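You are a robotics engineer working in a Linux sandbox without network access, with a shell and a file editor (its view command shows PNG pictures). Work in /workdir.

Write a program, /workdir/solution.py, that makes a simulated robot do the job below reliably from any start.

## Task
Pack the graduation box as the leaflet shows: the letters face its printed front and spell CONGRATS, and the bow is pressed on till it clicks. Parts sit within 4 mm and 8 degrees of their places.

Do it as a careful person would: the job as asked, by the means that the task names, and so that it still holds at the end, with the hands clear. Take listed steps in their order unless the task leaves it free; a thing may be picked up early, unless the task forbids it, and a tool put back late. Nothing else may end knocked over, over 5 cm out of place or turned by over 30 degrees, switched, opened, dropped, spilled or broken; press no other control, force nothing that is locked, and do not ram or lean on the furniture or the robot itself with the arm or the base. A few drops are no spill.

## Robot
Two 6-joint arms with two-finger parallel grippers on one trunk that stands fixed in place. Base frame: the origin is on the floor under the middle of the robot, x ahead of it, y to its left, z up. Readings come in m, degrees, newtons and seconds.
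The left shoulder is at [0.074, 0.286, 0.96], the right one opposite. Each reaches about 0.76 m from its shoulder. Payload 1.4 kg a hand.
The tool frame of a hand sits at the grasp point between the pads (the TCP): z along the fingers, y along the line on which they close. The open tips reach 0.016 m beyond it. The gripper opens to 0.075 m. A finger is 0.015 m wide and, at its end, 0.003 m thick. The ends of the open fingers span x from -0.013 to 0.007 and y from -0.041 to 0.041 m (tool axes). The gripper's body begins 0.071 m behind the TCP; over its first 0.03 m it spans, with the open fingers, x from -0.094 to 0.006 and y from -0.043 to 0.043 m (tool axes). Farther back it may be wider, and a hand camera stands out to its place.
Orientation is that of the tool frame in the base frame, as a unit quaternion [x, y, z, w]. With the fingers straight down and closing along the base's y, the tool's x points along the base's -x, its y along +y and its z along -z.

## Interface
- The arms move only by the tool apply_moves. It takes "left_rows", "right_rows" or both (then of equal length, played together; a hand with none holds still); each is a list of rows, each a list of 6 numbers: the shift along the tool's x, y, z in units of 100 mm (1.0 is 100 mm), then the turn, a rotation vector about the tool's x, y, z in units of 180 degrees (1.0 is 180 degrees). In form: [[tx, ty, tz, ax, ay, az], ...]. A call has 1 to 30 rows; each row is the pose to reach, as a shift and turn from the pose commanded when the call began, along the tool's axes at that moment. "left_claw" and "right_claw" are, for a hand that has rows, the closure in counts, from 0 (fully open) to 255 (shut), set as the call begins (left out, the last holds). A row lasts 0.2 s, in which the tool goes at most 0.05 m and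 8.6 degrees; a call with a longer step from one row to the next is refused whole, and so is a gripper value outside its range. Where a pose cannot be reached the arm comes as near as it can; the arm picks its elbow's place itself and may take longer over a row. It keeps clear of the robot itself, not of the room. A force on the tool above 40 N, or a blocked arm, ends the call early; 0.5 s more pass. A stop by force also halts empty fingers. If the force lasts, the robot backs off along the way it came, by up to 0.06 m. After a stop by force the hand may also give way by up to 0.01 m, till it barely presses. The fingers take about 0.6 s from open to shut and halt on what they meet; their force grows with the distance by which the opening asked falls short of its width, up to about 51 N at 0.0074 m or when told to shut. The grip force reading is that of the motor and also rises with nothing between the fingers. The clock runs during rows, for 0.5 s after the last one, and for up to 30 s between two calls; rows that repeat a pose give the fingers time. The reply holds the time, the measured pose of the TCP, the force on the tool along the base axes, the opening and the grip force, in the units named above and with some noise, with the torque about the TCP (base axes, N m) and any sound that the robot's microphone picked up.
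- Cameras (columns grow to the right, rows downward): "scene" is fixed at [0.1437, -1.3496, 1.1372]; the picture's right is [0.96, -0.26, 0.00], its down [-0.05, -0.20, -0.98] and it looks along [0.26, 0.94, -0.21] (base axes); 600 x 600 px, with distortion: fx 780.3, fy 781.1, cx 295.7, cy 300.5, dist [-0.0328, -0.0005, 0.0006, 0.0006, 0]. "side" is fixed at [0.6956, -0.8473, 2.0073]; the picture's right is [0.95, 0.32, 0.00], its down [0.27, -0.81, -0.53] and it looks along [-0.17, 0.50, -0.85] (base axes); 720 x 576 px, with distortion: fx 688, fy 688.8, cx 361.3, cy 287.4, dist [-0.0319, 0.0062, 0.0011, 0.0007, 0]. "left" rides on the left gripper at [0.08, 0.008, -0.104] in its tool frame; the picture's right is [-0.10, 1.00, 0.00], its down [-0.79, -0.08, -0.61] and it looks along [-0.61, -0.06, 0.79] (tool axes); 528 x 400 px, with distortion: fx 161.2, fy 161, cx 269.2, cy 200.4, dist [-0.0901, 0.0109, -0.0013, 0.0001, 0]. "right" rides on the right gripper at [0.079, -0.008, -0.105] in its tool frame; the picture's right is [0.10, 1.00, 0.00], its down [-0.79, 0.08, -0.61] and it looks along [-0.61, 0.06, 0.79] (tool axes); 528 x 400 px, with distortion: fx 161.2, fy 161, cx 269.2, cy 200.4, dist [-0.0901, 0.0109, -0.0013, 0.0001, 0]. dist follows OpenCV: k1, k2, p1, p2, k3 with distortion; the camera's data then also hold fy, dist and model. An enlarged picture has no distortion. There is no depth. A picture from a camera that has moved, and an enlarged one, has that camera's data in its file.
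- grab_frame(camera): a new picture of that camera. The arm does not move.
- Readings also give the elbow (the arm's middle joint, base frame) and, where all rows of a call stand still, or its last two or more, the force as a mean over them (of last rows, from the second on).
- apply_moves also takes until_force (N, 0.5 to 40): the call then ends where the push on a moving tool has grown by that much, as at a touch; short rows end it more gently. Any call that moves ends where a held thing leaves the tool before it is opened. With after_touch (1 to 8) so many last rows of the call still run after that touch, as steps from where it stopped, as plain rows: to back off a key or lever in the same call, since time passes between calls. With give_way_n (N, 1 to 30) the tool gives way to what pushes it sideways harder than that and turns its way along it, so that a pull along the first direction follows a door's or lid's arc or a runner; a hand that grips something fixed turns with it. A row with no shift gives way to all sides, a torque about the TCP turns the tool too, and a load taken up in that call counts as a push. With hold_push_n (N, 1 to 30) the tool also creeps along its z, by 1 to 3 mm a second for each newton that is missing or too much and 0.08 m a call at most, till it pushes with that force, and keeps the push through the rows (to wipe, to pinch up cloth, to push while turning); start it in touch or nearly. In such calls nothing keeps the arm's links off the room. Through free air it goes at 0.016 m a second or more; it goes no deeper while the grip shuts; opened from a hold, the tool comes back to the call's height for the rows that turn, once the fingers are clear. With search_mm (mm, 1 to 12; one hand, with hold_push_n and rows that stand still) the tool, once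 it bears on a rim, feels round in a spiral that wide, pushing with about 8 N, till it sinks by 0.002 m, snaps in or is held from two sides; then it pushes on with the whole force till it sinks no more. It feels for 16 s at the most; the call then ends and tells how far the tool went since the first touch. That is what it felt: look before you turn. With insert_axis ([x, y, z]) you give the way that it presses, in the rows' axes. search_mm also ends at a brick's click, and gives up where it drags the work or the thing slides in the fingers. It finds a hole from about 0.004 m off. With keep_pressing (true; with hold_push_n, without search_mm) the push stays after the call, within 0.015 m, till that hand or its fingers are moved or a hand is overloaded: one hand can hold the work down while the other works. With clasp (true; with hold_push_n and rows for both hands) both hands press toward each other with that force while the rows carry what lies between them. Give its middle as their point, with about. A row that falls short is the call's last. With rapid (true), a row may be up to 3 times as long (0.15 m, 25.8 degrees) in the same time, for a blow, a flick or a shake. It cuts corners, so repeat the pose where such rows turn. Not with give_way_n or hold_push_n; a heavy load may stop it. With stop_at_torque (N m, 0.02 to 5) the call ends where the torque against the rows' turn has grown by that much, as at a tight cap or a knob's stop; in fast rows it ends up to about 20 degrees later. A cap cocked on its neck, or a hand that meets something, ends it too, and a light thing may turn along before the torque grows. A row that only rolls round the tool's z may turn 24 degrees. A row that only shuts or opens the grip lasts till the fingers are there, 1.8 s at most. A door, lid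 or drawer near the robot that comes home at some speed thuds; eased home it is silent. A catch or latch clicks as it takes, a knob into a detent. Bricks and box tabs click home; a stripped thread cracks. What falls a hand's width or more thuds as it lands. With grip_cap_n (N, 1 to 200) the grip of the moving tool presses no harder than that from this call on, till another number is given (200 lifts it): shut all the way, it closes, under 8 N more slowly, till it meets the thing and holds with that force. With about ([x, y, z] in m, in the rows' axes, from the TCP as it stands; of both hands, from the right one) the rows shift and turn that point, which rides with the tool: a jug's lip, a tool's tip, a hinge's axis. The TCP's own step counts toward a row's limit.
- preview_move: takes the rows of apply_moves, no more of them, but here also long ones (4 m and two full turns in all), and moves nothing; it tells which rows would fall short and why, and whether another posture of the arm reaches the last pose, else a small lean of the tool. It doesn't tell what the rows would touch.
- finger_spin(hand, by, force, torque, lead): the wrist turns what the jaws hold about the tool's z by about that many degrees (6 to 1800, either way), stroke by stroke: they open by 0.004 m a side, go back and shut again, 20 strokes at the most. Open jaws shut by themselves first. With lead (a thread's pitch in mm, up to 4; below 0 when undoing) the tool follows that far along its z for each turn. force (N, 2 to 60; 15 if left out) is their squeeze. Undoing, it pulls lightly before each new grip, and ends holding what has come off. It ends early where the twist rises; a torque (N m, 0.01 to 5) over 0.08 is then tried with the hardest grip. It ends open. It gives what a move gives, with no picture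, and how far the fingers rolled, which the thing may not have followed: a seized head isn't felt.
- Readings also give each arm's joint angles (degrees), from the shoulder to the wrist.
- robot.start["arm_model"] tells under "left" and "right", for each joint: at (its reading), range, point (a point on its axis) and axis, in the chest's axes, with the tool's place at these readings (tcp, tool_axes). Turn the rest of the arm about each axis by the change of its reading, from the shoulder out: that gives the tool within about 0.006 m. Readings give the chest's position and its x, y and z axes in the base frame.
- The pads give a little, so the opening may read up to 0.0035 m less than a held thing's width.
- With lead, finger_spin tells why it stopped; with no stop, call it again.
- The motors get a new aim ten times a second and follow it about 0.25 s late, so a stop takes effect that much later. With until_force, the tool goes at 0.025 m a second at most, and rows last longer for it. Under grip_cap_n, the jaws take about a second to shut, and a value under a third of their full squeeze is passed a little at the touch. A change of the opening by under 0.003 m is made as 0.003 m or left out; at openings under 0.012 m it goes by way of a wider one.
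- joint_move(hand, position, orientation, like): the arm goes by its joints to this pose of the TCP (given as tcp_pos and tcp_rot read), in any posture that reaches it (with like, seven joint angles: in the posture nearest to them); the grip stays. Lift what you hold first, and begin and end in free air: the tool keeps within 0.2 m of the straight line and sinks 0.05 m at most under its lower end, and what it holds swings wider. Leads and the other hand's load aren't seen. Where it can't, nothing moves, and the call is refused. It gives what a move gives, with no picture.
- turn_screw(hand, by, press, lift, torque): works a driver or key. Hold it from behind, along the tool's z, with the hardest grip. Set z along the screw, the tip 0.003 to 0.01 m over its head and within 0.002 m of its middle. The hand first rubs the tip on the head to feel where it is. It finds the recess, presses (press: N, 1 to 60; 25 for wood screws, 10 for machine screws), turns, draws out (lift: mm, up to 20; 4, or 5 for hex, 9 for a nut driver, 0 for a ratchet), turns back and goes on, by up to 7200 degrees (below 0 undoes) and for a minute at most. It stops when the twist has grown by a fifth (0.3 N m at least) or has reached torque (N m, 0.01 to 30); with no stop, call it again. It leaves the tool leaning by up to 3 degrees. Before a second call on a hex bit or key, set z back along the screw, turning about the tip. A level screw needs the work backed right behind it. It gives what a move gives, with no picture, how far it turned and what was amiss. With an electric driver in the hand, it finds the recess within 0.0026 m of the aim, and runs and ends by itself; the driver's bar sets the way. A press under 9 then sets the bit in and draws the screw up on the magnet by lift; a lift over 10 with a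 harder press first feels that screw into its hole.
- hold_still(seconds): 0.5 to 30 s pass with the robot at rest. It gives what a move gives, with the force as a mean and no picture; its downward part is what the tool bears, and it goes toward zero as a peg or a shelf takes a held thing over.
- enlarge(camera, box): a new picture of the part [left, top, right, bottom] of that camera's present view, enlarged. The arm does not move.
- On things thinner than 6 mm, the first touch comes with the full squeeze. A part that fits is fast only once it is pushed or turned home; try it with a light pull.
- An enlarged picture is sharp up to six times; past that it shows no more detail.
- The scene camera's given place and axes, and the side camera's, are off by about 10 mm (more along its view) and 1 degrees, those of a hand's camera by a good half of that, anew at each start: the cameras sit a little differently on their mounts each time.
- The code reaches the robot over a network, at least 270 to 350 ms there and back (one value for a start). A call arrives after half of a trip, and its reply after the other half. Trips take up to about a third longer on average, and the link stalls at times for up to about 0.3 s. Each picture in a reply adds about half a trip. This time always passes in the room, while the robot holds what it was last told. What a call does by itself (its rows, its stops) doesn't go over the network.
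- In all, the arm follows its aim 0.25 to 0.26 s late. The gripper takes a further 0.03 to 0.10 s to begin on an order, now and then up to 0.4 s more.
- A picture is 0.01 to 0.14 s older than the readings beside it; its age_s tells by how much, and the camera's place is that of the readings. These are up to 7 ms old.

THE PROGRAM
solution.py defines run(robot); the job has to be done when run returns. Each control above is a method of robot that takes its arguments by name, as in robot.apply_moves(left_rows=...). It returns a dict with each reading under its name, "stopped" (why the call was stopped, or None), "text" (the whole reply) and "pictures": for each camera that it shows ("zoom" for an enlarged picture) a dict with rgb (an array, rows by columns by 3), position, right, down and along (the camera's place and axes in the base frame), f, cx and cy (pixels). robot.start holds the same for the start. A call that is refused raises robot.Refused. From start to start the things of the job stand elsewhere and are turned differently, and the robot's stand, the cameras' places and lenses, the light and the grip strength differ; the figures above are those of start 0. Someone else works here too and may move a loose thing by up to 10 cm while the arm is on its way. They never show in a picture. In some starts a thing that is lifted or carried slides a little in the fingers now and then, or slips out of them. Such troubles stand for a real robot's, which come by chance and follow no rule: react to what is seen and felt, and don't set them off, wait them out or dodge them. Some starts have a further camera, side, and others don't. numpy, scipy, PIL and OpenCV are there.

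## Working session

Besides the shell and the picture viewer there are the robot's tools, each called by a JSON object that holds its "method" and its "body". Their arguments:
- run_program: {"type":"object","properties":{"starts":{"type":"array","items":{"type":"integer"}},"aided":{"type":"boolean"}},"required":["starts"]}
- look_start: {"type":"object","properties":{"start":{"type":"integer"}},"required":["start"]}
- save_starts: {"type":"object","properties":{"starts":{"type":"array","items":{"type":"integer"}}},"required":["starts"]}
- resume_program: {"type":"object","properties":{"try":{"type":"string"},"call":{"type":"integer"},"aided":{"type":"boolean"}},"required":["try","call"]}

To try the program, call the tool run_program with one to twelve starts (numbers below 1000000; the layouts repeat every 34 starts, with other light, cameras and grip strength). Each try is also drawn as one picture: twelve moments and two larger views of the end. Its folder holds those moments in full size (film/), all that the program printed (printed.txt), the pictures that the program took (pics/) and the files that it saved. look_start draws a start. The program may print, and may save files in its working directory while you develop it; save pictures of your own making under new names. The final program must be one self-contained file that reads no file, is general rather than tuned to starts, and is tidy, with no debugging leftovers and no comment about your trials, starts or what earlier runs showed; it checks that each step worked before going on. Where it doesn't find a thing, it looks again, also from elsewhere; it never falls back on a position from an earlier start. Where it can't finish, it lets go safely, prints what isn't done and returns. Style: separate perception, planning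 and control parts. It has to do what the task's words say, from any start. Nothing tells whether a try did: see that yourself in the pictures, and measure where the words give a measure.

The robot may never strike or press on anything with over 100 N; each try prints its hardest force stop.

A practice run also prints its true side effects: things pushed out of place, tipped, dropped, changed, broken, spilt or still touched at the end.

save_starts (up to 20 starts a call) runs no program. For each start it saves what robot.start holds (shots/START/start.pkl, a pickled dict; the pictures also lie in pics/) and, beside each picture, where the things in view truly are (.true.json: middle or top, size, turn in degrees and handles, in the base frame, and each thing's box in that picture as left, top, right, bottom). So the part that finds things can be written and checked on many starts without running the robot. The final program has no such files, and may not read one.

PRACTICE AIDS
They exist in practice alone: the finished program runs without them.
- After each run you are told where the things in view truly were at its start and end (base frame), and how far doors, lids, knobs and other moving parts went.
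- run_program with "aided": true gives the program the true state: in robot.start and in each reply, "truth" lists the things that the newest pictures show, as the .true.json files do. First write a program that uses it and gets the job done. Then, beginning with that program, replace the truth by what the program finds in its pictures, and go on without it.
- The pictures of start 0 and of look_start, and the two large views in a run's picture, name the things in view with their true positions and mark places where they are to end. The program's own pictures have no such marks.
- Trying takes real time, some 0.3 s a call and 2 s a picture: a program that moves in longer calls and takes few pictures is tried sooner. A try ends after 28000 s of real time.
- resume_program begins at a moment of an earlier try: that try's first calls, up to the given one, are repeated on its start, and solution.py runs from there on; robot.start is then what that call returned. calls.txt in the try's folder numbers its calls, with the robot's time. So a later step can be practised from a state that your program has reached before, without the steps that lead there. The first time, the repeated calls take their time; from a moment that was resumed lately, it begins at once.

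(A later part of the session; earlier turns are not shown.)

```bash
cd /workdir; ls; ls dev runs; cat dev/base0.py
```

```text
dev
pics
runs
shots
solution.py
start0
dev:
a1.py
a2.py
a3.py
base0.py
cal.pkl
e1.py
e2.py
e3.py
e4.py
e5.py
e6.py
e7.py
e8.py
e9.py
fit0.py
g.png
g1.png
g1.py
g2.png
g2.py
g3.py
g4.py
g5.py
grid.py
kin0.py
m_scene0.png
m_scene1.png
m_side0.png
m_side1.png
mont.py
runs.py
tr.py

runs:
002_start0
003_start5
004_start2
004_start5
004_start7
004_start9
005_start0
006_start12
007_start12
007_start13
008_start5
009_start12
009_start5
010_start12
011_start12
012_start12
013_start12
014_start46
014_start47
015_start46
015_start47
import numpy as np, cv2, pickle, time
from scipy.spatial.transform import Rotation as Rot
def rotv(v): return cv2.Rodrigues(np.asarray(v,float))[0]
def logR(R): return Rot.from_matrix(R).as_rotvec()
def pose(R=None,p=None):
    T=np.eye(4)
    if R is not None: T[:3,:3]=R
    if p is not None: T[:3,3]=p
    return T
def inv(T): return pose(T[:3,:3].T,-T[:3,:3].T@T[:3,3])
def rz(a): return rotv([0,0,a])
def ry(a): return rotv([0,a,0])
def rx(a): return rotv([a,0,0])
SIG={'left':-1,'right':1}
def base(h): return np.array([0.06,-0.3*SIG[h],0.96])
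def fk(h,q):
    s=SIG[h]
    R=rz(s*q[0]); p=base(h)+R@[0.02,0,0]
    R=R@ry(q[1]); p=p+R@[0,0,0.264]
    R=R@ry(q[2]); p=p+R@[-0.06,0,0.245]
    R=R@ry(q[3]); p=p+R@[0,0,0.074]
    R=R@rx(s*(q[4]-np.pi/2))@rz(s*q[5])
    return pose(R,p+R@[0.044,0,0.1663])
LO=np.radians([-148,-88,2,-88,2,-118]);HI=np.radians([173,118,175,88,178,118])
def ik(h,T):
    s=SIG[h]; R=T[:3,:3]
    w=T[:3,3]-R@[0.044,0,0.1663]-base(h)
    az=np.arctan2(w[1],w[0]); Rl=rz(-az)@R; z=Rl[:,2]
    pit=np.arctan2(z[0],z[2])%(2*np.pi); yaw=-np.arcsin(np.clip(z[1],-1,1))
    M=rx(-yaw)@ry(-pit)@Rl; roll=np.arctan2(M[1,0],M[0,0])
    r=np.hypot(w[0],w[1])-0.02-0.074*np.sin(pit); hh=w[2]-0.074*np.cos(pit)
    d=np.hypot(r,hh); a=0.264; b=np.hypot(.06,.245); off=np.arctan2(.06,.245)
    c=(d*d-a*a-b*b)/(2*a*b)
    if abs(c)>1: return None
    e=np.arccos(c); q2=np.arctan2(r,hh)-np.arctan2(b*np.sin(e),a+b*np.cos(e)); q3=e+off
    q=np.array([s*az,q2,q3,pit-q2-q3,np.pi/2+s*yaw,s*roll])
    return q if np.all(q>=LO) and np.all(q<=HI) else None
def tool(az,tilt,roll=0):
    return rz(np.radians(az))@ry(np.pi-np.radians(tilt))@rz(np.radians(roll))
def azim(h,p): d=np.asarray(p)-base(h); return np.degrees(np.arctan2(d[1],d[0]))
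def rd(r,h): return pose(Rot.from_quat(r[h+'_tcp_rot']).as_matrix(),r[h+'_tcp_pos'])
def qq(r,h): return np.radians(np.delete(r[h+'_joint angles'],2))
def interp(A,B,u): return pose(A[:3,:3]@rotv(u*logR(A[:3,:3].T@B[:3,:3])),A[:3,3]+u*(B[:3,3]-A[:3,3]))
class Bot:
    def __init__(s,robot):
        s.r=robot; s.last=robot.start; s.log=[]; s.cmd={h:rd(robot.start,h) for h in SIG}; s.np=0
        s.log.append(dict(kind='start',rep={k:v for k,v in robot.start.items() if k!='pictures'}))
    def call(s,name,**kw):
        r=getattr(s.r,name)(**kw)
        if 'left_tcp_pos' in r: s.last=r
        e=dict(kind=name,kw=kw,rep={k:v for k,v in r.items() if k!='pictures'},cmd={h:s.cmd[h].copy() for h in SIG},last={k:v for k,v in s.last.items() if k!='pictures'})
        if r.get('pictures'):
            e['pic']=s.np; s.np+=1
            e['cam']={k:v for k,v in list(r['pictures'].values())[0].items() if k!='rgb'}
        s.log.append(e)
        if r.get('stopped'): print('STOPPED',name,r['stopped'])
        return r
    def save(s): pickle.dump(s.log,open('log.pkl','wb'))
    def rows(s,h,Ts,**kw):
        for i in range(0,len(Ts),30):
            C=inv(s.cmd[h]); rows=[]
            for T in Ts[i:i+30]:
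                D=C@T; rows.append(list(D[:3,3]/0.1)+list(logR(D[:3,:3])/np.pi))
            s.cmd[h]=T
            r=s.call('apply_moves',**{h+'_rows':[[float(x) for x in w] for w in rows]},**kw)
        return r
    def go(s,h,T,step=0.03,hold=1,**kw):
        A=s.cmd[h]; n=int(np.ceil(max(1,np.linalg.norm(T[:3,3]-A[:3,3])/step,np.degrees(np.linalg.norm(logR(A[:3,:3].T@T[:3,:3])))/7)))
        return s.rows(h,[interp(A,T,(k+1)/n) for k in range(n)]+[T]*hold,**kw)
    def goj(s,h,T,**kw):
        a=ik(h,s.cmd[h]); b=ik(h,T)
        assert b is not None,('unreachable',T)
        if a is None: a=qq(s.last,h)
        n=1
        while True:
            Ts=[fk(h,a+(b-a)*k/n) for k in range(n+1)]
            if all(np.linalg.norm(A[:3,3]-B[:3,3])<0.035 and np.linalg.norm(logR(A[:3,:3].T@B[:3,:3]))<0.13 for A,B in zip(Ts,Ts[1:])): break
            n+=1
        return s.rows(h,Ts[1:]+[T],**kw)
    def claw(s,h,c,n=2,**kw): return s.rows(h,[s.cmd[h]]*n,**{h+'_claw':c},**kw)
    def zoom(s,cam,box): return s.call('enlarge',camera=cam,box=[int(round(b)) for b in box])['pictures']['zoom']
    def zoom_at(s,cam,p,half):
        c=s.r.start['pictures'][cam]; H,W=c['rgb'].shape[:2]
        C=pose(np.c_[c['right'],c['down'],c['along']],c['position'])
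        if cam in SIG: C=rd(s.last,cam)@inv(rd(s.r.start,cam))@C
        d=inv(C)@np.r_[p,1]; x=d[:2]/d[2]; r2=x@x; k=c['dist']; x=x*(1+k[0]*r2+k[1]*r2*r2)
        u=c['f']*x+[c['cx'],c['cy']]; hh=half*c['f']/d[2]; hw=hh*W/H
        box=[max(0,u[0]-hw),max(0,u[1]-hh),min(W,u[0]+hw),min(H,u[1]+hh)]
        if box[2]-box[0]<10 or box[3]-box[1]<10: return None
        return s.zoom(cam,box)
    def err(s,h):
        M=rd(s.last,h); C=s.cmd[h]
        return np.round((M[:3,3]-C[:3,3])*1e3,1),np.round(np.degrees(logR(M[:3,:3]@C[:3,:3].T)),2)
def things(robot,word): return [t for t in robot.start['truth'] if word in t['name']]
```

```bash
cd /workdir; cat dev/fit0.py; cat dev/runs.py dev/mont.py dev/tr.py dev/grid.py
```

```text
from runs import *
from scipy.optimize import least_squares
class View:
    def __init__(s,e):
        s.raw=img(e); s.rgb=cv2.GaussianBlur(s.raw.astype(np.float32),(0,0),0.7); c=e['cam']; s.f=c['f']; s.c=np.array([c['cx'],c['cy']]); s.C=e['C'].copy(); s.e=e
        s.H,s.W=s.rgb.shape[:2]
        m=s.rgb.reshape(-1,3)[::7]; v=m.mean(1); sat=(m.max(1)-m.min(1))/(v+1)
        ok=(sat<0.3)&(v>70)
        s.white=np.median(m[ok],0) if ok.sum()>200 else np.array([150,150,145.])
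        s.n=s.rgb/s.white.astype(np.float32)
    def proj(s,P,C=None):
        C=s.C if C is None else C
        d=(P-C[:3,3])@C[:3,:3]
        return s.f*d[:,:2]/np.maximum(d[:,2:],1e-3)+s.c
    def depth(s,P): return (P-s.C[:3,3])@s.C[:3,2]
def ramp(x,a,b): return np.clip((x-a)/(b-a),0,1).astype(np.float32)
def member(v,kind):
    r,g,b=v.n[...,0],v.n[...,1],v.n[...,2]; t=r+g+b+0.05
    if kind=='blue': return ramp((b-r)/t,0.06,0.16)
    if kind=='gold': return ramp((np.minimum(r,g*1.3)-b)/t,0.1,0.25)
    if kind=='dark': return ramp(t/3,0.65,0.45)*ramp((v.n.max(2)-v.n.min(2))/t,0.2,0.1)
    if kind=='sat': return np.maximum(ramp((v.n.max(2)-v.n.min(2))/t,0.1,0.22),ramp(t/3,0.45,0.3))
def hullidx(uv,part):
    h=part[cv2.convexHull(uv[part].astype(np.float32),returnPoints=False).ravel()]
    p=uv[h]
    if np.sum(p[:,0]*np.roll(p[:,1],-1)-p[:,1]*np.roll(p[:,0],-1))<0: h=h[::-1]
    return h
def inside(poly,pts):
    d=np.roll(poly,-1,0)-poly; n=np.c_[d[:,1],-d[:,0]]; n/=np.linalg.norm(n,axis=1,keepdims=True)+1e-9
    return -np.max(pts@n.T-np.sum(poly*n,1),1)
def samples(v,P,parts,holes=(),sp=4,occl=()):
    uv=v.proj(P); z=v.depth(P); out=[]
    parts=[p[z[p]>0.01] for p in parts]; parts=[p for p in parts if len(p)>2]
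    H=[hullidx(uv,p) for p in parts]
    def along(h):
        a=h;b=np.roll(h,-1); L=np.linalg.norm(uv[b]-uv[a],axis=1); cum=np.r_[0,np.cumsum(L)]
        s=np.arange(sp/2,min(cum[-1],2e4),sp); k=np.searchsorted(cum,s)-1; w=(s-cum[k])/L[k]
        pt=uv[a[k]]*(1-w[:,None])+uv[b[k]]*w[:,None]; d=(uv[b[k]]-uv[a[k]])/L[k][:,None]
        w=w*z[a[k]]/(w*z[a[k]]+(1-w)*z[b[k]])
        return a[k],b[k],w,pt,np.c_[d[:,1],-d[:,0]]
    for i,h in enumerate(H):
        a,b,w,pt,n=along(h); ok=np.ones(len(a),bool)
        for j,g in enumerate(H):
            if j!=i: ok&=inside(uv[g],pt)<(0.0 if j>i else -0.05)
        out.append([x[ok] for x in(a,b,w,pt,n)])
    for t,u in holes:
        if min(z[t].min(),z[u].min())<0.01: continue
        ht,hu=hullidx(uv,t),hullidx(uv,u)
        for h,g in((ht,hu),(hu,ht)):
            a,b,w,pt,n=along(h); ok=inside(uv[g],pt)>0
            for o in occl: ok&=inside(uv[hullidx(uv,o)],pt)<-2
            out.append([x[ok] for x in(a,b,w,pt,-n)])
    a,b,w,pt,n=[np.concatenate(x) for x in zip(*out)]
    ok=(pt[:,0]>3)&(pt[:,0]<v.W-4)&(pt[:,1]>3)&(pt[:,1]<v.H-4)
    return a[ok],b[ok],w[ok],pt[ok],n[ok]
def prof(im,pt,n,t):
    g=(pt[:,None,:]+t[...,None]*n[:,None,:]).astype(np.float32)
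    return cv2.remap(im,g[...,0],g[...,1],cv2.INTER_LINEAR,borderMode=cv2.BORDER_REPLICATE)
def edges(v,m,pt,n,L):
    t=np.arange(-L-3,L+4,1.0); p=prof(m,pt,n,t[None])
    sc=(p[:,:-6]+p[:,1:-5]+p[:,2:-4]-p[:,4:-2]-p[:,5:-1]-p[:,6:])/3; tt=t[3:-3]
    k=np.argmax(sc-0.25*(tt/L)**2,1); s=sc[np.arange(len(k)),k]; d=tt[k]
    t=np.arange(-4,4.01,0.5); c=prof(v.rgb,pt,n,d[:,None]+t[None])
    dv=c[:,:3].mean(1)-c[:,-3:].mean(1); dv/=np.linalg.norm(dv,axis=1,keepdims=True)+1e-6
    y=np.einsum('ntc,nc->nt',c,dv); g=np.maximum(y[:,:-1]-y[:,1:],0); g=np.maximum(g-0.4*g.max(1,keepdims=True),0)+1e-9
    d=d+(g*(t[:-1]+0.25)).sum(1)/g.sum(1)
    return pt+d[:,None]*n,s>0.5
def xf(T,P): return P@T[:3,:3].T+T[:3,3]
def twist(x,about): R=rotv(x[3:6]); return pose(R,x[:3]+about-R@about)
def rect(a,b,z,n=1):
    c=np.array([[a,b],[-a,b],[-a,-b],[a,-b],[a,b]]); u=np.arange(n)[:,None]/n
    p=np.concatenate([c[i]*(1-u)+c[i+1]*u for i in range(4)]); return np.c_[p,np.full(len(p),z)]
def ring(r,z,x=0,y=0,n=24): a=np.arange(n)*2*np.pi/n; return np.c_[x+r*np.cos(a),y+r*np.sin(a),np.full(n,z)]
def pack(L):
    i=np.cumsum([0]+[len(x) for x in L]); return np.concatenate(L),[np.arange(i[k],i[k+1]) for k in range(len(L))]
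def draw(v,S,name,up=2):
    im=cv2.resize(v.raw[...,::-1],None,fx=up,fy=up,interpolation=cv2.INTER_CUBIC)
    for p,c in S:
        for q in p: cv2.circle(im,tuple(np.round((q+0.5)*up*4-2).astype(int)),4,c,-1,cv2.LINE_AA,2)
    if name: cv2.imwrite(name,im)
    return im
def bundle(views,shape,x0,free,kind,Ls=(40,30,20,12,8,5,3,3),centre=None,prior=0.003):
    # shape(x)->(P world, parts, holes, occl); every view has a free pose
    x=np.array(x0,float); M=[member(v,kind) for v in views]
    for it,L in enumerate(Ls):
        P,parts,holes,occl=shape(x); cen=P.mean(0); data=[]
        for v,m in zip(views,M):
            a,b,w,pt,n=samples(v,P,parts,holes,4,occl); e,ok=edges(v,m,pt,n,L); data.append((a[ok],b[ok],w[ok,None],e[ok],n[ok]))
        fr=free if L<=8 else []
        def res(y):
            xx=x.copy(); xx[fr]+=y[:len(fr)]; P=shape(xx)[0]; R=[]
            for i,(v,(a,b,w,e,n)) in enumerate(zip(views,data)):
                d=y[len(fr)+6*i:][:6]; C=twist(d,cen)@v.C
                R.append(np.sum((v.proj(P[a]*(1-w)+P[b]*w,C)-e)*n,1)); R.append(d/[.02,.02,.02,.1,.1,.1]*max(1,L/3))
            R.append(y[:len(fr)]/prior)
            return np.concatenate(R)
        s=least_squares(res,np.zeros(len(fr)+6*len(views)),loss='cauchy',f_scale=max(0.5,L/5),x_scale=0.01,max_nfev=12)
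        x[fr]+=s.x[:len(fr)]
        for i,v in enumerate(views): v.C=twist(s.x[len(fr)+6*i:][:6],cen)@v.C
    P,parts,holes,occl=shape(x); ims=[]
    for v,(a,b,w,e,n) in zip(views,data):
        p=v.proj(P[a]*(1-w)+P[b]*w); r=np.sum((p-e)*n,1); v.res=r
        ims.append(draw(v,[(samples(v,P,parts,holes,4,occl)[3],(0,0,255)),(e,(0,255,0))],None))
    return x,ims
def report(v):
    D=v.C@inv(v.e['C']); h=v.e['name']; s='%s %s n=%d med|r|=%.2f'%(os.path.basename(v.e['file'])[:3],h[:2],len(v.res),np.median(abs(v.res)))
    if h in SIG:
        T=rd(v.e['last'],h); dT=inv(T)@D@T
        print(s,'q',np.round(np.degrees(qq(v.e['last'],h))),'dTCP(base)',np.round(((D@T)[:3,3]-T[:3,3])*1e3,1),'rot(tool)',np.round(np.degrees(logR(dT[:3,:3])),2),'rot(base)',np.round(np.degrees(logR(D[:3,:3])),2))
    else: print(s,np.round((v.C[:3,3]-v.e['C'][:3,3])*1e3,1),np.round(np.degrees(logR(D[:3,:3])),2))
def objpose(t): return pose(rz(np.radians(t['yaw'])),[t['centre'][0],t['centre'][1],t['foot_top_z'][0]])
import pickle,glob,json,cv2,numpy as np,os
from base0 import *
def rundir(n,start=None):
    L=sorted(glob.glob(f'/workdir/runs/{n:03d}_start{"*" if start is None else start}'))
    return L[0]
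def loadrun(n,start=None):
    d=rundir(n,start); log=pickle.load(open(d+'/log.pkl','rb'))
    files=[f for f in sorted(glob.glob(d+'/pics/*.png'),key=lambda f:int(os.path.basename(f).split('_')[0])) if not os.path.basename(f).startswith('000')]
    pics=[]
    for e in log:
        if 'pic' in e:
            e['file']=files[e['pic']]; c=e['cam']; e['C']=pose(np.c_[c['right'],c['down'],c['along']],c['position']); e['name']=e['kw']['camera']; pics.append(e)
    return log,pics
def img(e): return cv2.imread(e['file'])[...,::-1].copy()
np.set_printoptions(precision=4,suppress=True,linewidth=170)
import pickle, numpy as np, cv2, sys
def load(i): return pickle.load(open(f'/workdir/shots/{i}/start.pkl','rb'))
if __name__=='__main__':
    for i in range(20):
        s=load(i)
        print(i, {k:(v['rgb'].shape[:2], np.round(v['position'],2).tolist(), v['f']) for k,v in s['pictures'].items() if k in('scene','side')}, s['left_tcp_pos'], s['right_tcp_pos'])
    for cam in ('scene','side'):
      for part in range(2):
        ims=[]
        for i in range(part*10,part*10+10):
            s=load(i)
            if cam in s['pictures']:
                im=s['pictures'][cam]['rgb'][...,::-1].copy()
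                im=cv2.resize(im,(480,int(480*im.shape[0]/im.shape[1])),interpolation=cv2.INTER_AREA)
                c=np.zeros((480,480,3),np.uint8); c[:im.shape[0]]=im[:480]
            else: c=np.zeros((480,480,3),np.uint8)
            cv2.putText(c,str(i),(5,25),0,1,(0,255,255),2)
            ims.append(c)
        ims+= [np.zeros_like(ims[0])]*2
        cv2.imwrite(f'/workdir/dev/m_{cam}{part}.png',np.vstack([np.hstack(ims[r*4:r*4+4]) for r in range(3)]))
import json,glob,numpy as np
def truth(i):
    T=[]
    for f in glob.glob(f'/workdir/shots/{i}/pics/*.true.json'):
        for t in json.load(open(f))['things']:
            if not any(t['name']==u['name'] and t['centre']==u['centre'] for u in T): T.append(t)
    return T
if __name__=='__main__':
    names=set()
    for i in range(20):
        T=truth(i)
        names|={t['name'] for t in T}
        print(i,len(T))
        seen=set()
        for t in T:
            n=t['name']
            if 'cake' in n or 'pick' in n:
                k=n.split()[-1]
                if k in seen: continue
                seen.add(k)
            print('    ',n,t['centre'],t['size'],t['yaw'],t['foot_top_z'])
        print('    cakes',[tuple(t['centre'][:2]) for t in T if 'cake' in t['name']])
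    print(names)
import sys,cv2,numpy as np
def grid(files,out,cols=3,w=600,h=600,label=True):
    ims=[]
    for f in files:
        im=cv2.imread(f) if isinstance(f,str) else f
        s=min(w/im.shape[1],h/im.shape[0])
        im=cv2.resize(im,None,fx=s,fy=s,interpolation=cv2.INTER_CUBIC if s>1 else cv2.INTER_AREA)
        c=np.zeros((h,w,3),np.uint8); c[:min(h,im.shape[0]),:min(w,im.shape[1])]=im[:h,:w]
        if label and isinstance(f,str): cv2.putText(c,'/'.join(f.split('/')[-3:]).replace('/pics','').replace('.png',''),(3,14),0,0.45,(0,255,255),1)
        ims.append(c)
    while len(ims)%cols: ims.append(np.zeros_like(ims[0]))
    cv2.imwrite(out,np.vstack([np.hstack(ims[i:i+cols]) for i in range(0,len(ims),cols)]))
if __name__=='__main__':
    grid(sys.argv[4:],'/workdir/dev/g.png',int(sys.argv[1]),int(sys.argv[2]),int(sys.argv[3]))
```

```bash
cd /workdir; cat dev/g3.py; cat dev/g5.py; cat dev/e2.py
```

```text
from fit0 import *
out=pickle.load(open('cal.pkl','rb'))
MASS=[(1,1.3,[0,0,.13]),(2,1.0,[-.05,0,.13]),(3,.45,[-.02,0,.06]),(4,.4,[0,0,.02]),(5,.6,[0,0,.07])]
def gravity(h,q):
    s=SIG[h]; Rs=[];Ps=[];A=[]
    R=rz(s*q[0]); p=np.zeros(3); Rs.append(R);Ps.append(p);A.append([0,0,s]); p=R@[0.02,0,0]
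    for j,o in((1,[0,0,.264]),(2,[-.06,0,.245]),(3,[0,0,.074])):
        R=R@ry(q[j]); Rs.append(R);Ps.append(p);A.append(R[:,1]); p=p+R@o
    R=R@rx(s*(q[4]-np.pi/2)); Rs.append(R);Ps.append(p);A.append(s*R[:,0])
    R=R@rz(s*q[5]); Rs.append(R);Ps.append(p);A.append(s*R[:,2])
    t=np.zeros(6)
    for j in range(6):
        for l,m,c in MASS:
            if l>=j: t[j]+=np.dot(A[j],np.cross(Ps[l]+Rs[l]@c-Ps[j],[0,0,-9.81*m]))
    return t
if __name__=='__main__':
  for st,DD in out.items():
    for h in SIG:
        D=[d for d in DD if d['h']==h]
        for d in D:
            d['q']=ik(h,d['T']); d['g']=gravity(h,d['q']); d['M']=inv(d['T'])@d['C0']; d['e']=d['q']-ik(h,d['cmd'])
        M0=D[0]['M']; M0=pose(Rot.from_matrix([d['M'][:3,:3] for d in D]).mean().as_matrix(),np.mean([d['M'][:3,3] for d in D],0))
        for name,use in(('offs',[0]),('offs+grav',[0,1]),('+back',[0,1,2]),('+gain',[0,1,3]),('+sin',[0,1,4,5]),('all',[0,1,2,3,4,5])):
            def res(x,pr=True):
                R=[]; J=x[16:].reshape(-1,6)
                for d in D:
                    F=[np.ones(6),d['g']/[1,5,5,1,1,1],np.sign(d['e']),d['q']-[0,.5,1.5,.5,1.57,0],np.sin(d['q']),np.cos(d['q'])]
                    q=d['q']+sum(J[i]*F[u] for i,u in enumerate(use))
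                    C=fk(h,q)@M0@pose(rotv(x[3:6]),x[:3])
                    w=x[11:14] if d['ins'] else x[6:9]
                    W=twist(np.r_[w[0],w[1],x[9],0,0,w[2]],np.array([.6,-.4,.75]) if d['ins'] else np.array([.43,-.07,.75]))
                    E=W@d['C']; t=(E@inv(C)@fk(h,q))[:3,3]-fk(h,q)[:3,3]
                    R+=list(t/0.0005)+list(logR(E[:3,:3]@C[:3,:3].T)/0.002)
                if pr: R+=list(x[:6]/[.005,.005,.005,.01,.01,.01])+list(x[6:16]/[.0005,.0005,.008,.0005,1,.0005,.0005,.008,1,1])+list(x[16:]/0.05)
                return np.array(R)
            s=least_squares(res,np.zeros(16+6*len(use)),x_scale=0.01)
            r=res(s.x,False).reshape(-1,6); print(st,h,name,'rms mm',np.round(r[:,:3].std(0)*.5,2),'deg',np.round(np.degrees(r[:,3:].std(0)*.002),2),'mount',np.round(s.x[:3]*1e3,1),np.round(np.degrees(s.x[3:6]),2))
            if name in('offs','offs+grav','all'): print('     ',np.round(np.degrees(s.x[16:].reshape(-1,6)),2).tolist())
from fit0 import *
from grid import grid
Z=np.array([16,14,8,0,-10,-25,-42])*1e-3
# per section: x back, x front, y inner back, y inner front, y outer back, y outer front
S0=np.array([[3,-7,0,0,2,2],[4,-9,0,0,3,3],[4.5,-13,0,0,4,3.5],[5,-18,.3,.3,6,4],[5,-24,.6,.6,10,5],[5.5,-35,1,1,16,6],[6,-52,2,2,21,8]])*1e-3
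def fingers(S,gap):
    G=[]
    for s in(1,-1):
        sec=[np.array([[a[0],s*(gap/2+a[2]),z],[a[1],s*(gap/2+a[3]),z],[a[0],s*(gap/2+a[4]),z],[a[1],s*(gap/2+a[5]),z]]) for a,z in zip(S,Z)]
        G+=[np.r_[sec[i],sec[i+1]] for i in range(len(Z)-1)]
    return pack(G)
V=[];groups={}
for st in (12,13):
    log,pics=loadrun(7,st)
    for k,e in enumerate(pics):
        own=e['name'] in SIG
        if own and not(k>=66 or k%5==2): continue
        h=e['name'] if own else 'right'
        v=View(e); v.gap=e['last'][h+'_finger_gap']; v.key=(st,h) if own else (st,k); v.own=own
        if not own and st==13: continue
        groups.setdefault(v.key,inv(rd(e['last'],h))@v.C); v.m=member(v,'dark'); V.append(v)
        if not own: v.m=ramp(v.n.mean(2),0.6,0.42)*ramp((v.n.max(2)-v.n.min(2))/(v.n.sum(2)+.05),0.2,0.1)
keys=list(groups); X={k:np.zeros(6) for k in keys}; S=S0.copy()
def cam(k,x): return twist(x,np.zeros(3))@groups[k]
for L in(40,30,20,12,8,5,4,3,3,3):
    data=[]
    for v in V:
        v.C=cam(v.key,X[v.key]); P,parts=fingers(S,v.gap); a,b,w,pt,n=samples(v,P,parts,(),3)
        ok=(P[a,2]*(1-w)+P[b,2]*w)>-0.04; a,b,w,pt,n=[x[ok] for x in(a,b,w,pt,n)]
        e,ok=edges(v,v.m,pt,n,L); data.append((a[ok],b[ok],w[ok,None],e[ok],n[ok]))
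    fr=L<=12
    def res(y):
        SS=y[6*len(keys):].reshape(-1,6) if fr else S; R=[]; PP={}
        for v,(a,b,w,e,n) in zip(V,data):
            i=keys.index(v.key); P=PP.setdefault(v.gap,None)
            if P is None: P=PP[v.gap]=fingers(SS,v.gap)[0]
            R.append(np.sum((v.proj(P[a]*(1-w)+P[b]*w,cam(v.key,y[6*i:6*i+6]))-e)*n,1))
        for i,k in enumerate(keys): R.append(y[6*i:6*i+6]/([.01]*3+[.003]*3 if k[1] in SIG else [.02]*3+[.03]*3))
        R.append((SS-S0).ravel()/0.004); R.append((SS[:3,2:4]).ravel()/0.001); R.append([(SS[1,0]-0.004)/1e-4])
        return np.concatenate(R)
    y=np.concatenate([X[k] for k in keys]+([S.ravel()] if fr else []))
    y=least_squares(res,y,loss='soft_l1',f_scale=max(.4,L/8),x_scale=0.01,max_nfev=10).x
    for i,k in enumerate(keys): X[k]=y[6*i:6*i+6]
    if fr: S=y[6*len(keys):].reshape(-1,6)
print(np.round(S*1e3,2).tolist())
for k in keys: print(k,np.round(X[k][:3]*1e3,1),np.round(np.degrees(X[k][3:]),2), np.round(cam(k,X[k])[:3,3]*1e3,1))
ims=[];rr=[]
for v,(a,b,w,e,n) in zip(V,data):
    v.C=cam(v.key,X[v.key]); P,parts=fingers(S,v.gap); r=np.sum((v.proj(P[a]*(1-w)+P[b]*w)-e)*n,1); rr.append(round(float(np.median(abs(r))),2))
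    ims.append(draw(v,[(samples(v,P,parts,(),3)[3],(0,0,255)),(e,(0,255,0))],None))
print(rr); i=[k for k,v in enumerate(V) if not v.own]
grid([ims[k] for k in i+[i[0]-3,i[-1]+2]],'g1.png',3,620,600)
def run(robot):
    b=Bot(robot)
    try: body(b,robot)
    finally: b.save()
def lookpose(h,p,dist,tilt,daz=0,roll=0,ray=(-0.35,0,0.937)):
    R=tool(azim(h,p)+daz,tilt,roll); cam=np.array([0.08,0,-0.104])
    T=pose(R,np.array(p)-R@(cam+dist*np.array(ray)/np.linalg.norm(ray)))
    q=ik(h,T)
    if q is None or T[2,3]<0.85 or q[2]<0.4 or q[3]>1.48: return None
    if (T@[0.1,0,-0.13,1])[2]<0.88 or T[0,3]>0.6: return None
    return T
def body(b,robot):
    rng=np.random.default_rng(1)
    box=things(robot,'box')[0]['centre']; ins=things(robot,'insert')[0]['centre']
    home={'left':pose(tool(10,10),[0.35,0.42,0.95]),'right':pose(tool(-10,10),[0.35,-0.42,0.95])}
    for h in home: b.goj(h,home[h])
    for h in ('right','left'):
        for k in range(26):
            p=ins if h=='right' and k>=16 else box
            if k==16: b.goj(h,home[h])
            while True:
                T=lookpose(h,p,rng.uniform(0.2,0.36),rng.uniform(-10,45),rng.uniform(-50,50),rng.uniform(-50,50),(rng.uniform(-.45,0.1),rng.uniform(-.3,.3),1))
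                if T is not None: break
            b.goj(h,T,**{h+'_claw':[0,128,60,200][k%4]}); b.claw(h,[0,128,60,200][k%4],1)
            b.zoom(h,[100,20,440,277])
            if k%4==1:
                q=ik(h,T); T2=fk(h,q+np.radians([3,-3,-3,-3,4,4]));
                if ik(h,T2) is not None:
                    b.goj(h,T2); b.goj(h,T); b.claw(h,128,1); b.zoom(h,[100,20,440,277])
        b.goj(h,home[h])
    # fingers seen by their own camera over the bare table, and by the fixed cameras
    for h,p in (('right',[0.42,-0.25,0.84]),('left',[0.42,0.2,0.84])):
        b.goj(h,pose(tool(0,0),np.add(p,[0,0,0.05]))); b.go(h,pose(tool(0,0),p))
        for c in(0,100,200):
            b.claw(h,c,3); b.zoom(h,[180,150,360,286])
        for roll in (0,45,90,-60):
            b.goj(h,pose(tool(0,0,roll),np.add(p,[-0.03,0,0.04])),**{h+'_claw':0}); b.claw(h,0,2)
            if h=='right': b.zoom_at('scene',rd(b.last,h)[:3,3]+[0,0,0.06],0.12)
        b.goj(h,home[h])
```

View /workdir/dev/m_side0.png

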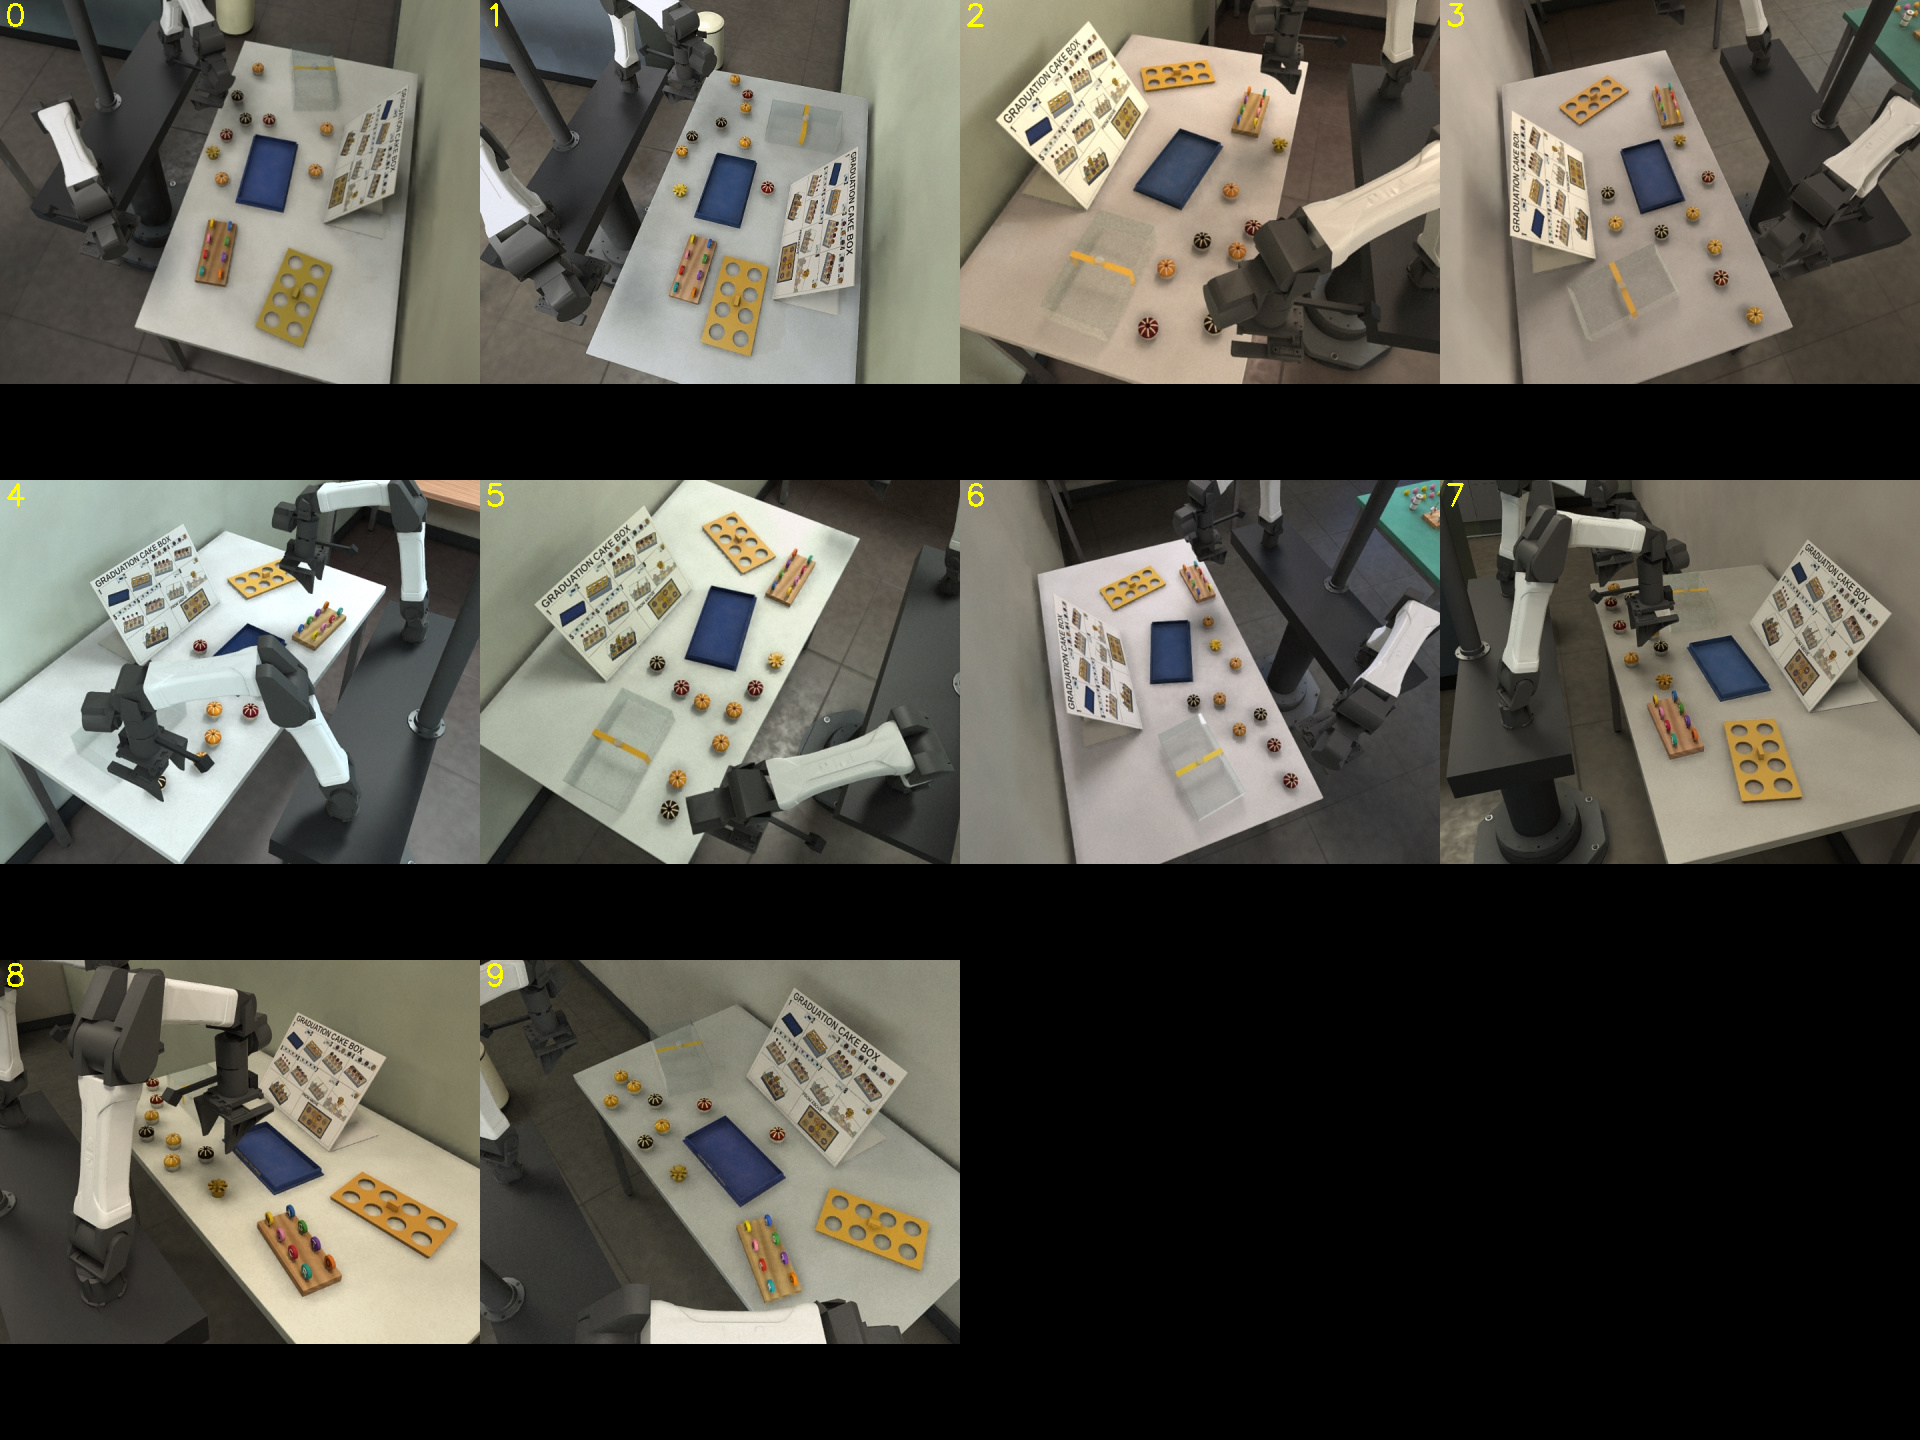

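```bash
cd /workdir; ls runs/006_start12/pics | head -200 | tr '\n' ' '; python3 dev/grid.py 3 600 450 runs/006_start12/pics/034* runs/006_start12/pics/038*.png runs/006_start12/pics/044*.png 2>&1 | tail -1; ls start0/pics
```

```text
000_left.json 000_left.png 000_right.json 000_right.png 000_scene.json 000_scene.png 000_side.json 000_side.png 004_zoom.json 004_zoom.png 005_zoom.json 005_zoom.png 006_zoom.json 006_zoom.png 007_zoom.json 007_zoom.png 008_zoom.json 008_zoom.png 009_zoom.json 009_zoom.png 010_zoom.json 010_zoom.png 011_zoom.json 011_zoom.png 012_zoom.json 012_zoom.png 013_zoom.json 013_zoom.png 017_zoom.json 017_zoom.png 018_zoom.json 018_zoom.png 022_zoom.json 022_zoom.png 023_zoom.json 023_zoom.png 028_zoom.json 028_zoom.png 029_zoom.json 029_zoom.png 034_zoom.json 034_zoom.png 038_zoom.json 038_zoom.png 044_zoom.json 044_zoom.png 049_zoom.json 049_zoom.png 054_zoom.json 054_zoom.png 055_zoom.json 055_zoom.png 059_zoom.json 059_zoom.png 060_zoom.json 060_zoom.png 063_zoom.json 063_zoom.png 064_zoom.json 064_zoom.png 068_zoom.json 068_zoom.png 069_zoom.json 069_zoom.png 074_zoom.json 074_zoom.png 075_zoom.json 075_zoom.png 079_zoom.json 079_zoom.png 083_zoom.json 083_zoom.png 088_zoom.json 088_zoom.png 094_zoom.json 094_zoom.png 097_zoom.json 097_zoom.png 101_zoom.json 101_zoom.png 104_zoom.json 104_zoom.png 109_zoom.json 109_zoom.png 113_zoom.json 113_zoom.png 117_zoom.json 117_zoom.png 122_zoom.json 122_zoom.png 127_zoom.json 127_zoom.png 131_zoom.json 131_zoom.png 135_zoom.json 135_zoom.png 138_zoom.json 138_zoom.png AttributeError: 'NoneType' object has no attribute 'shape'
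000_left.json
000_left.png
000_right.json
000_right.png
000_scene.json
000_scene.png
000_side.json
000_side.png
```

```bash
cd /workdir; P=runs/006_start12/pics; python3 dev/grid.py 3 640 484 $P/034_zoom.png $P/038_zoom.png $P/044_zoom.png $P/117_zoom.png $P/122_zoom.png $P/127_zoom.png $P/131_zoom.png $P/135_zoom.png $P/138_zoom.png
```

```text
(no output)
```

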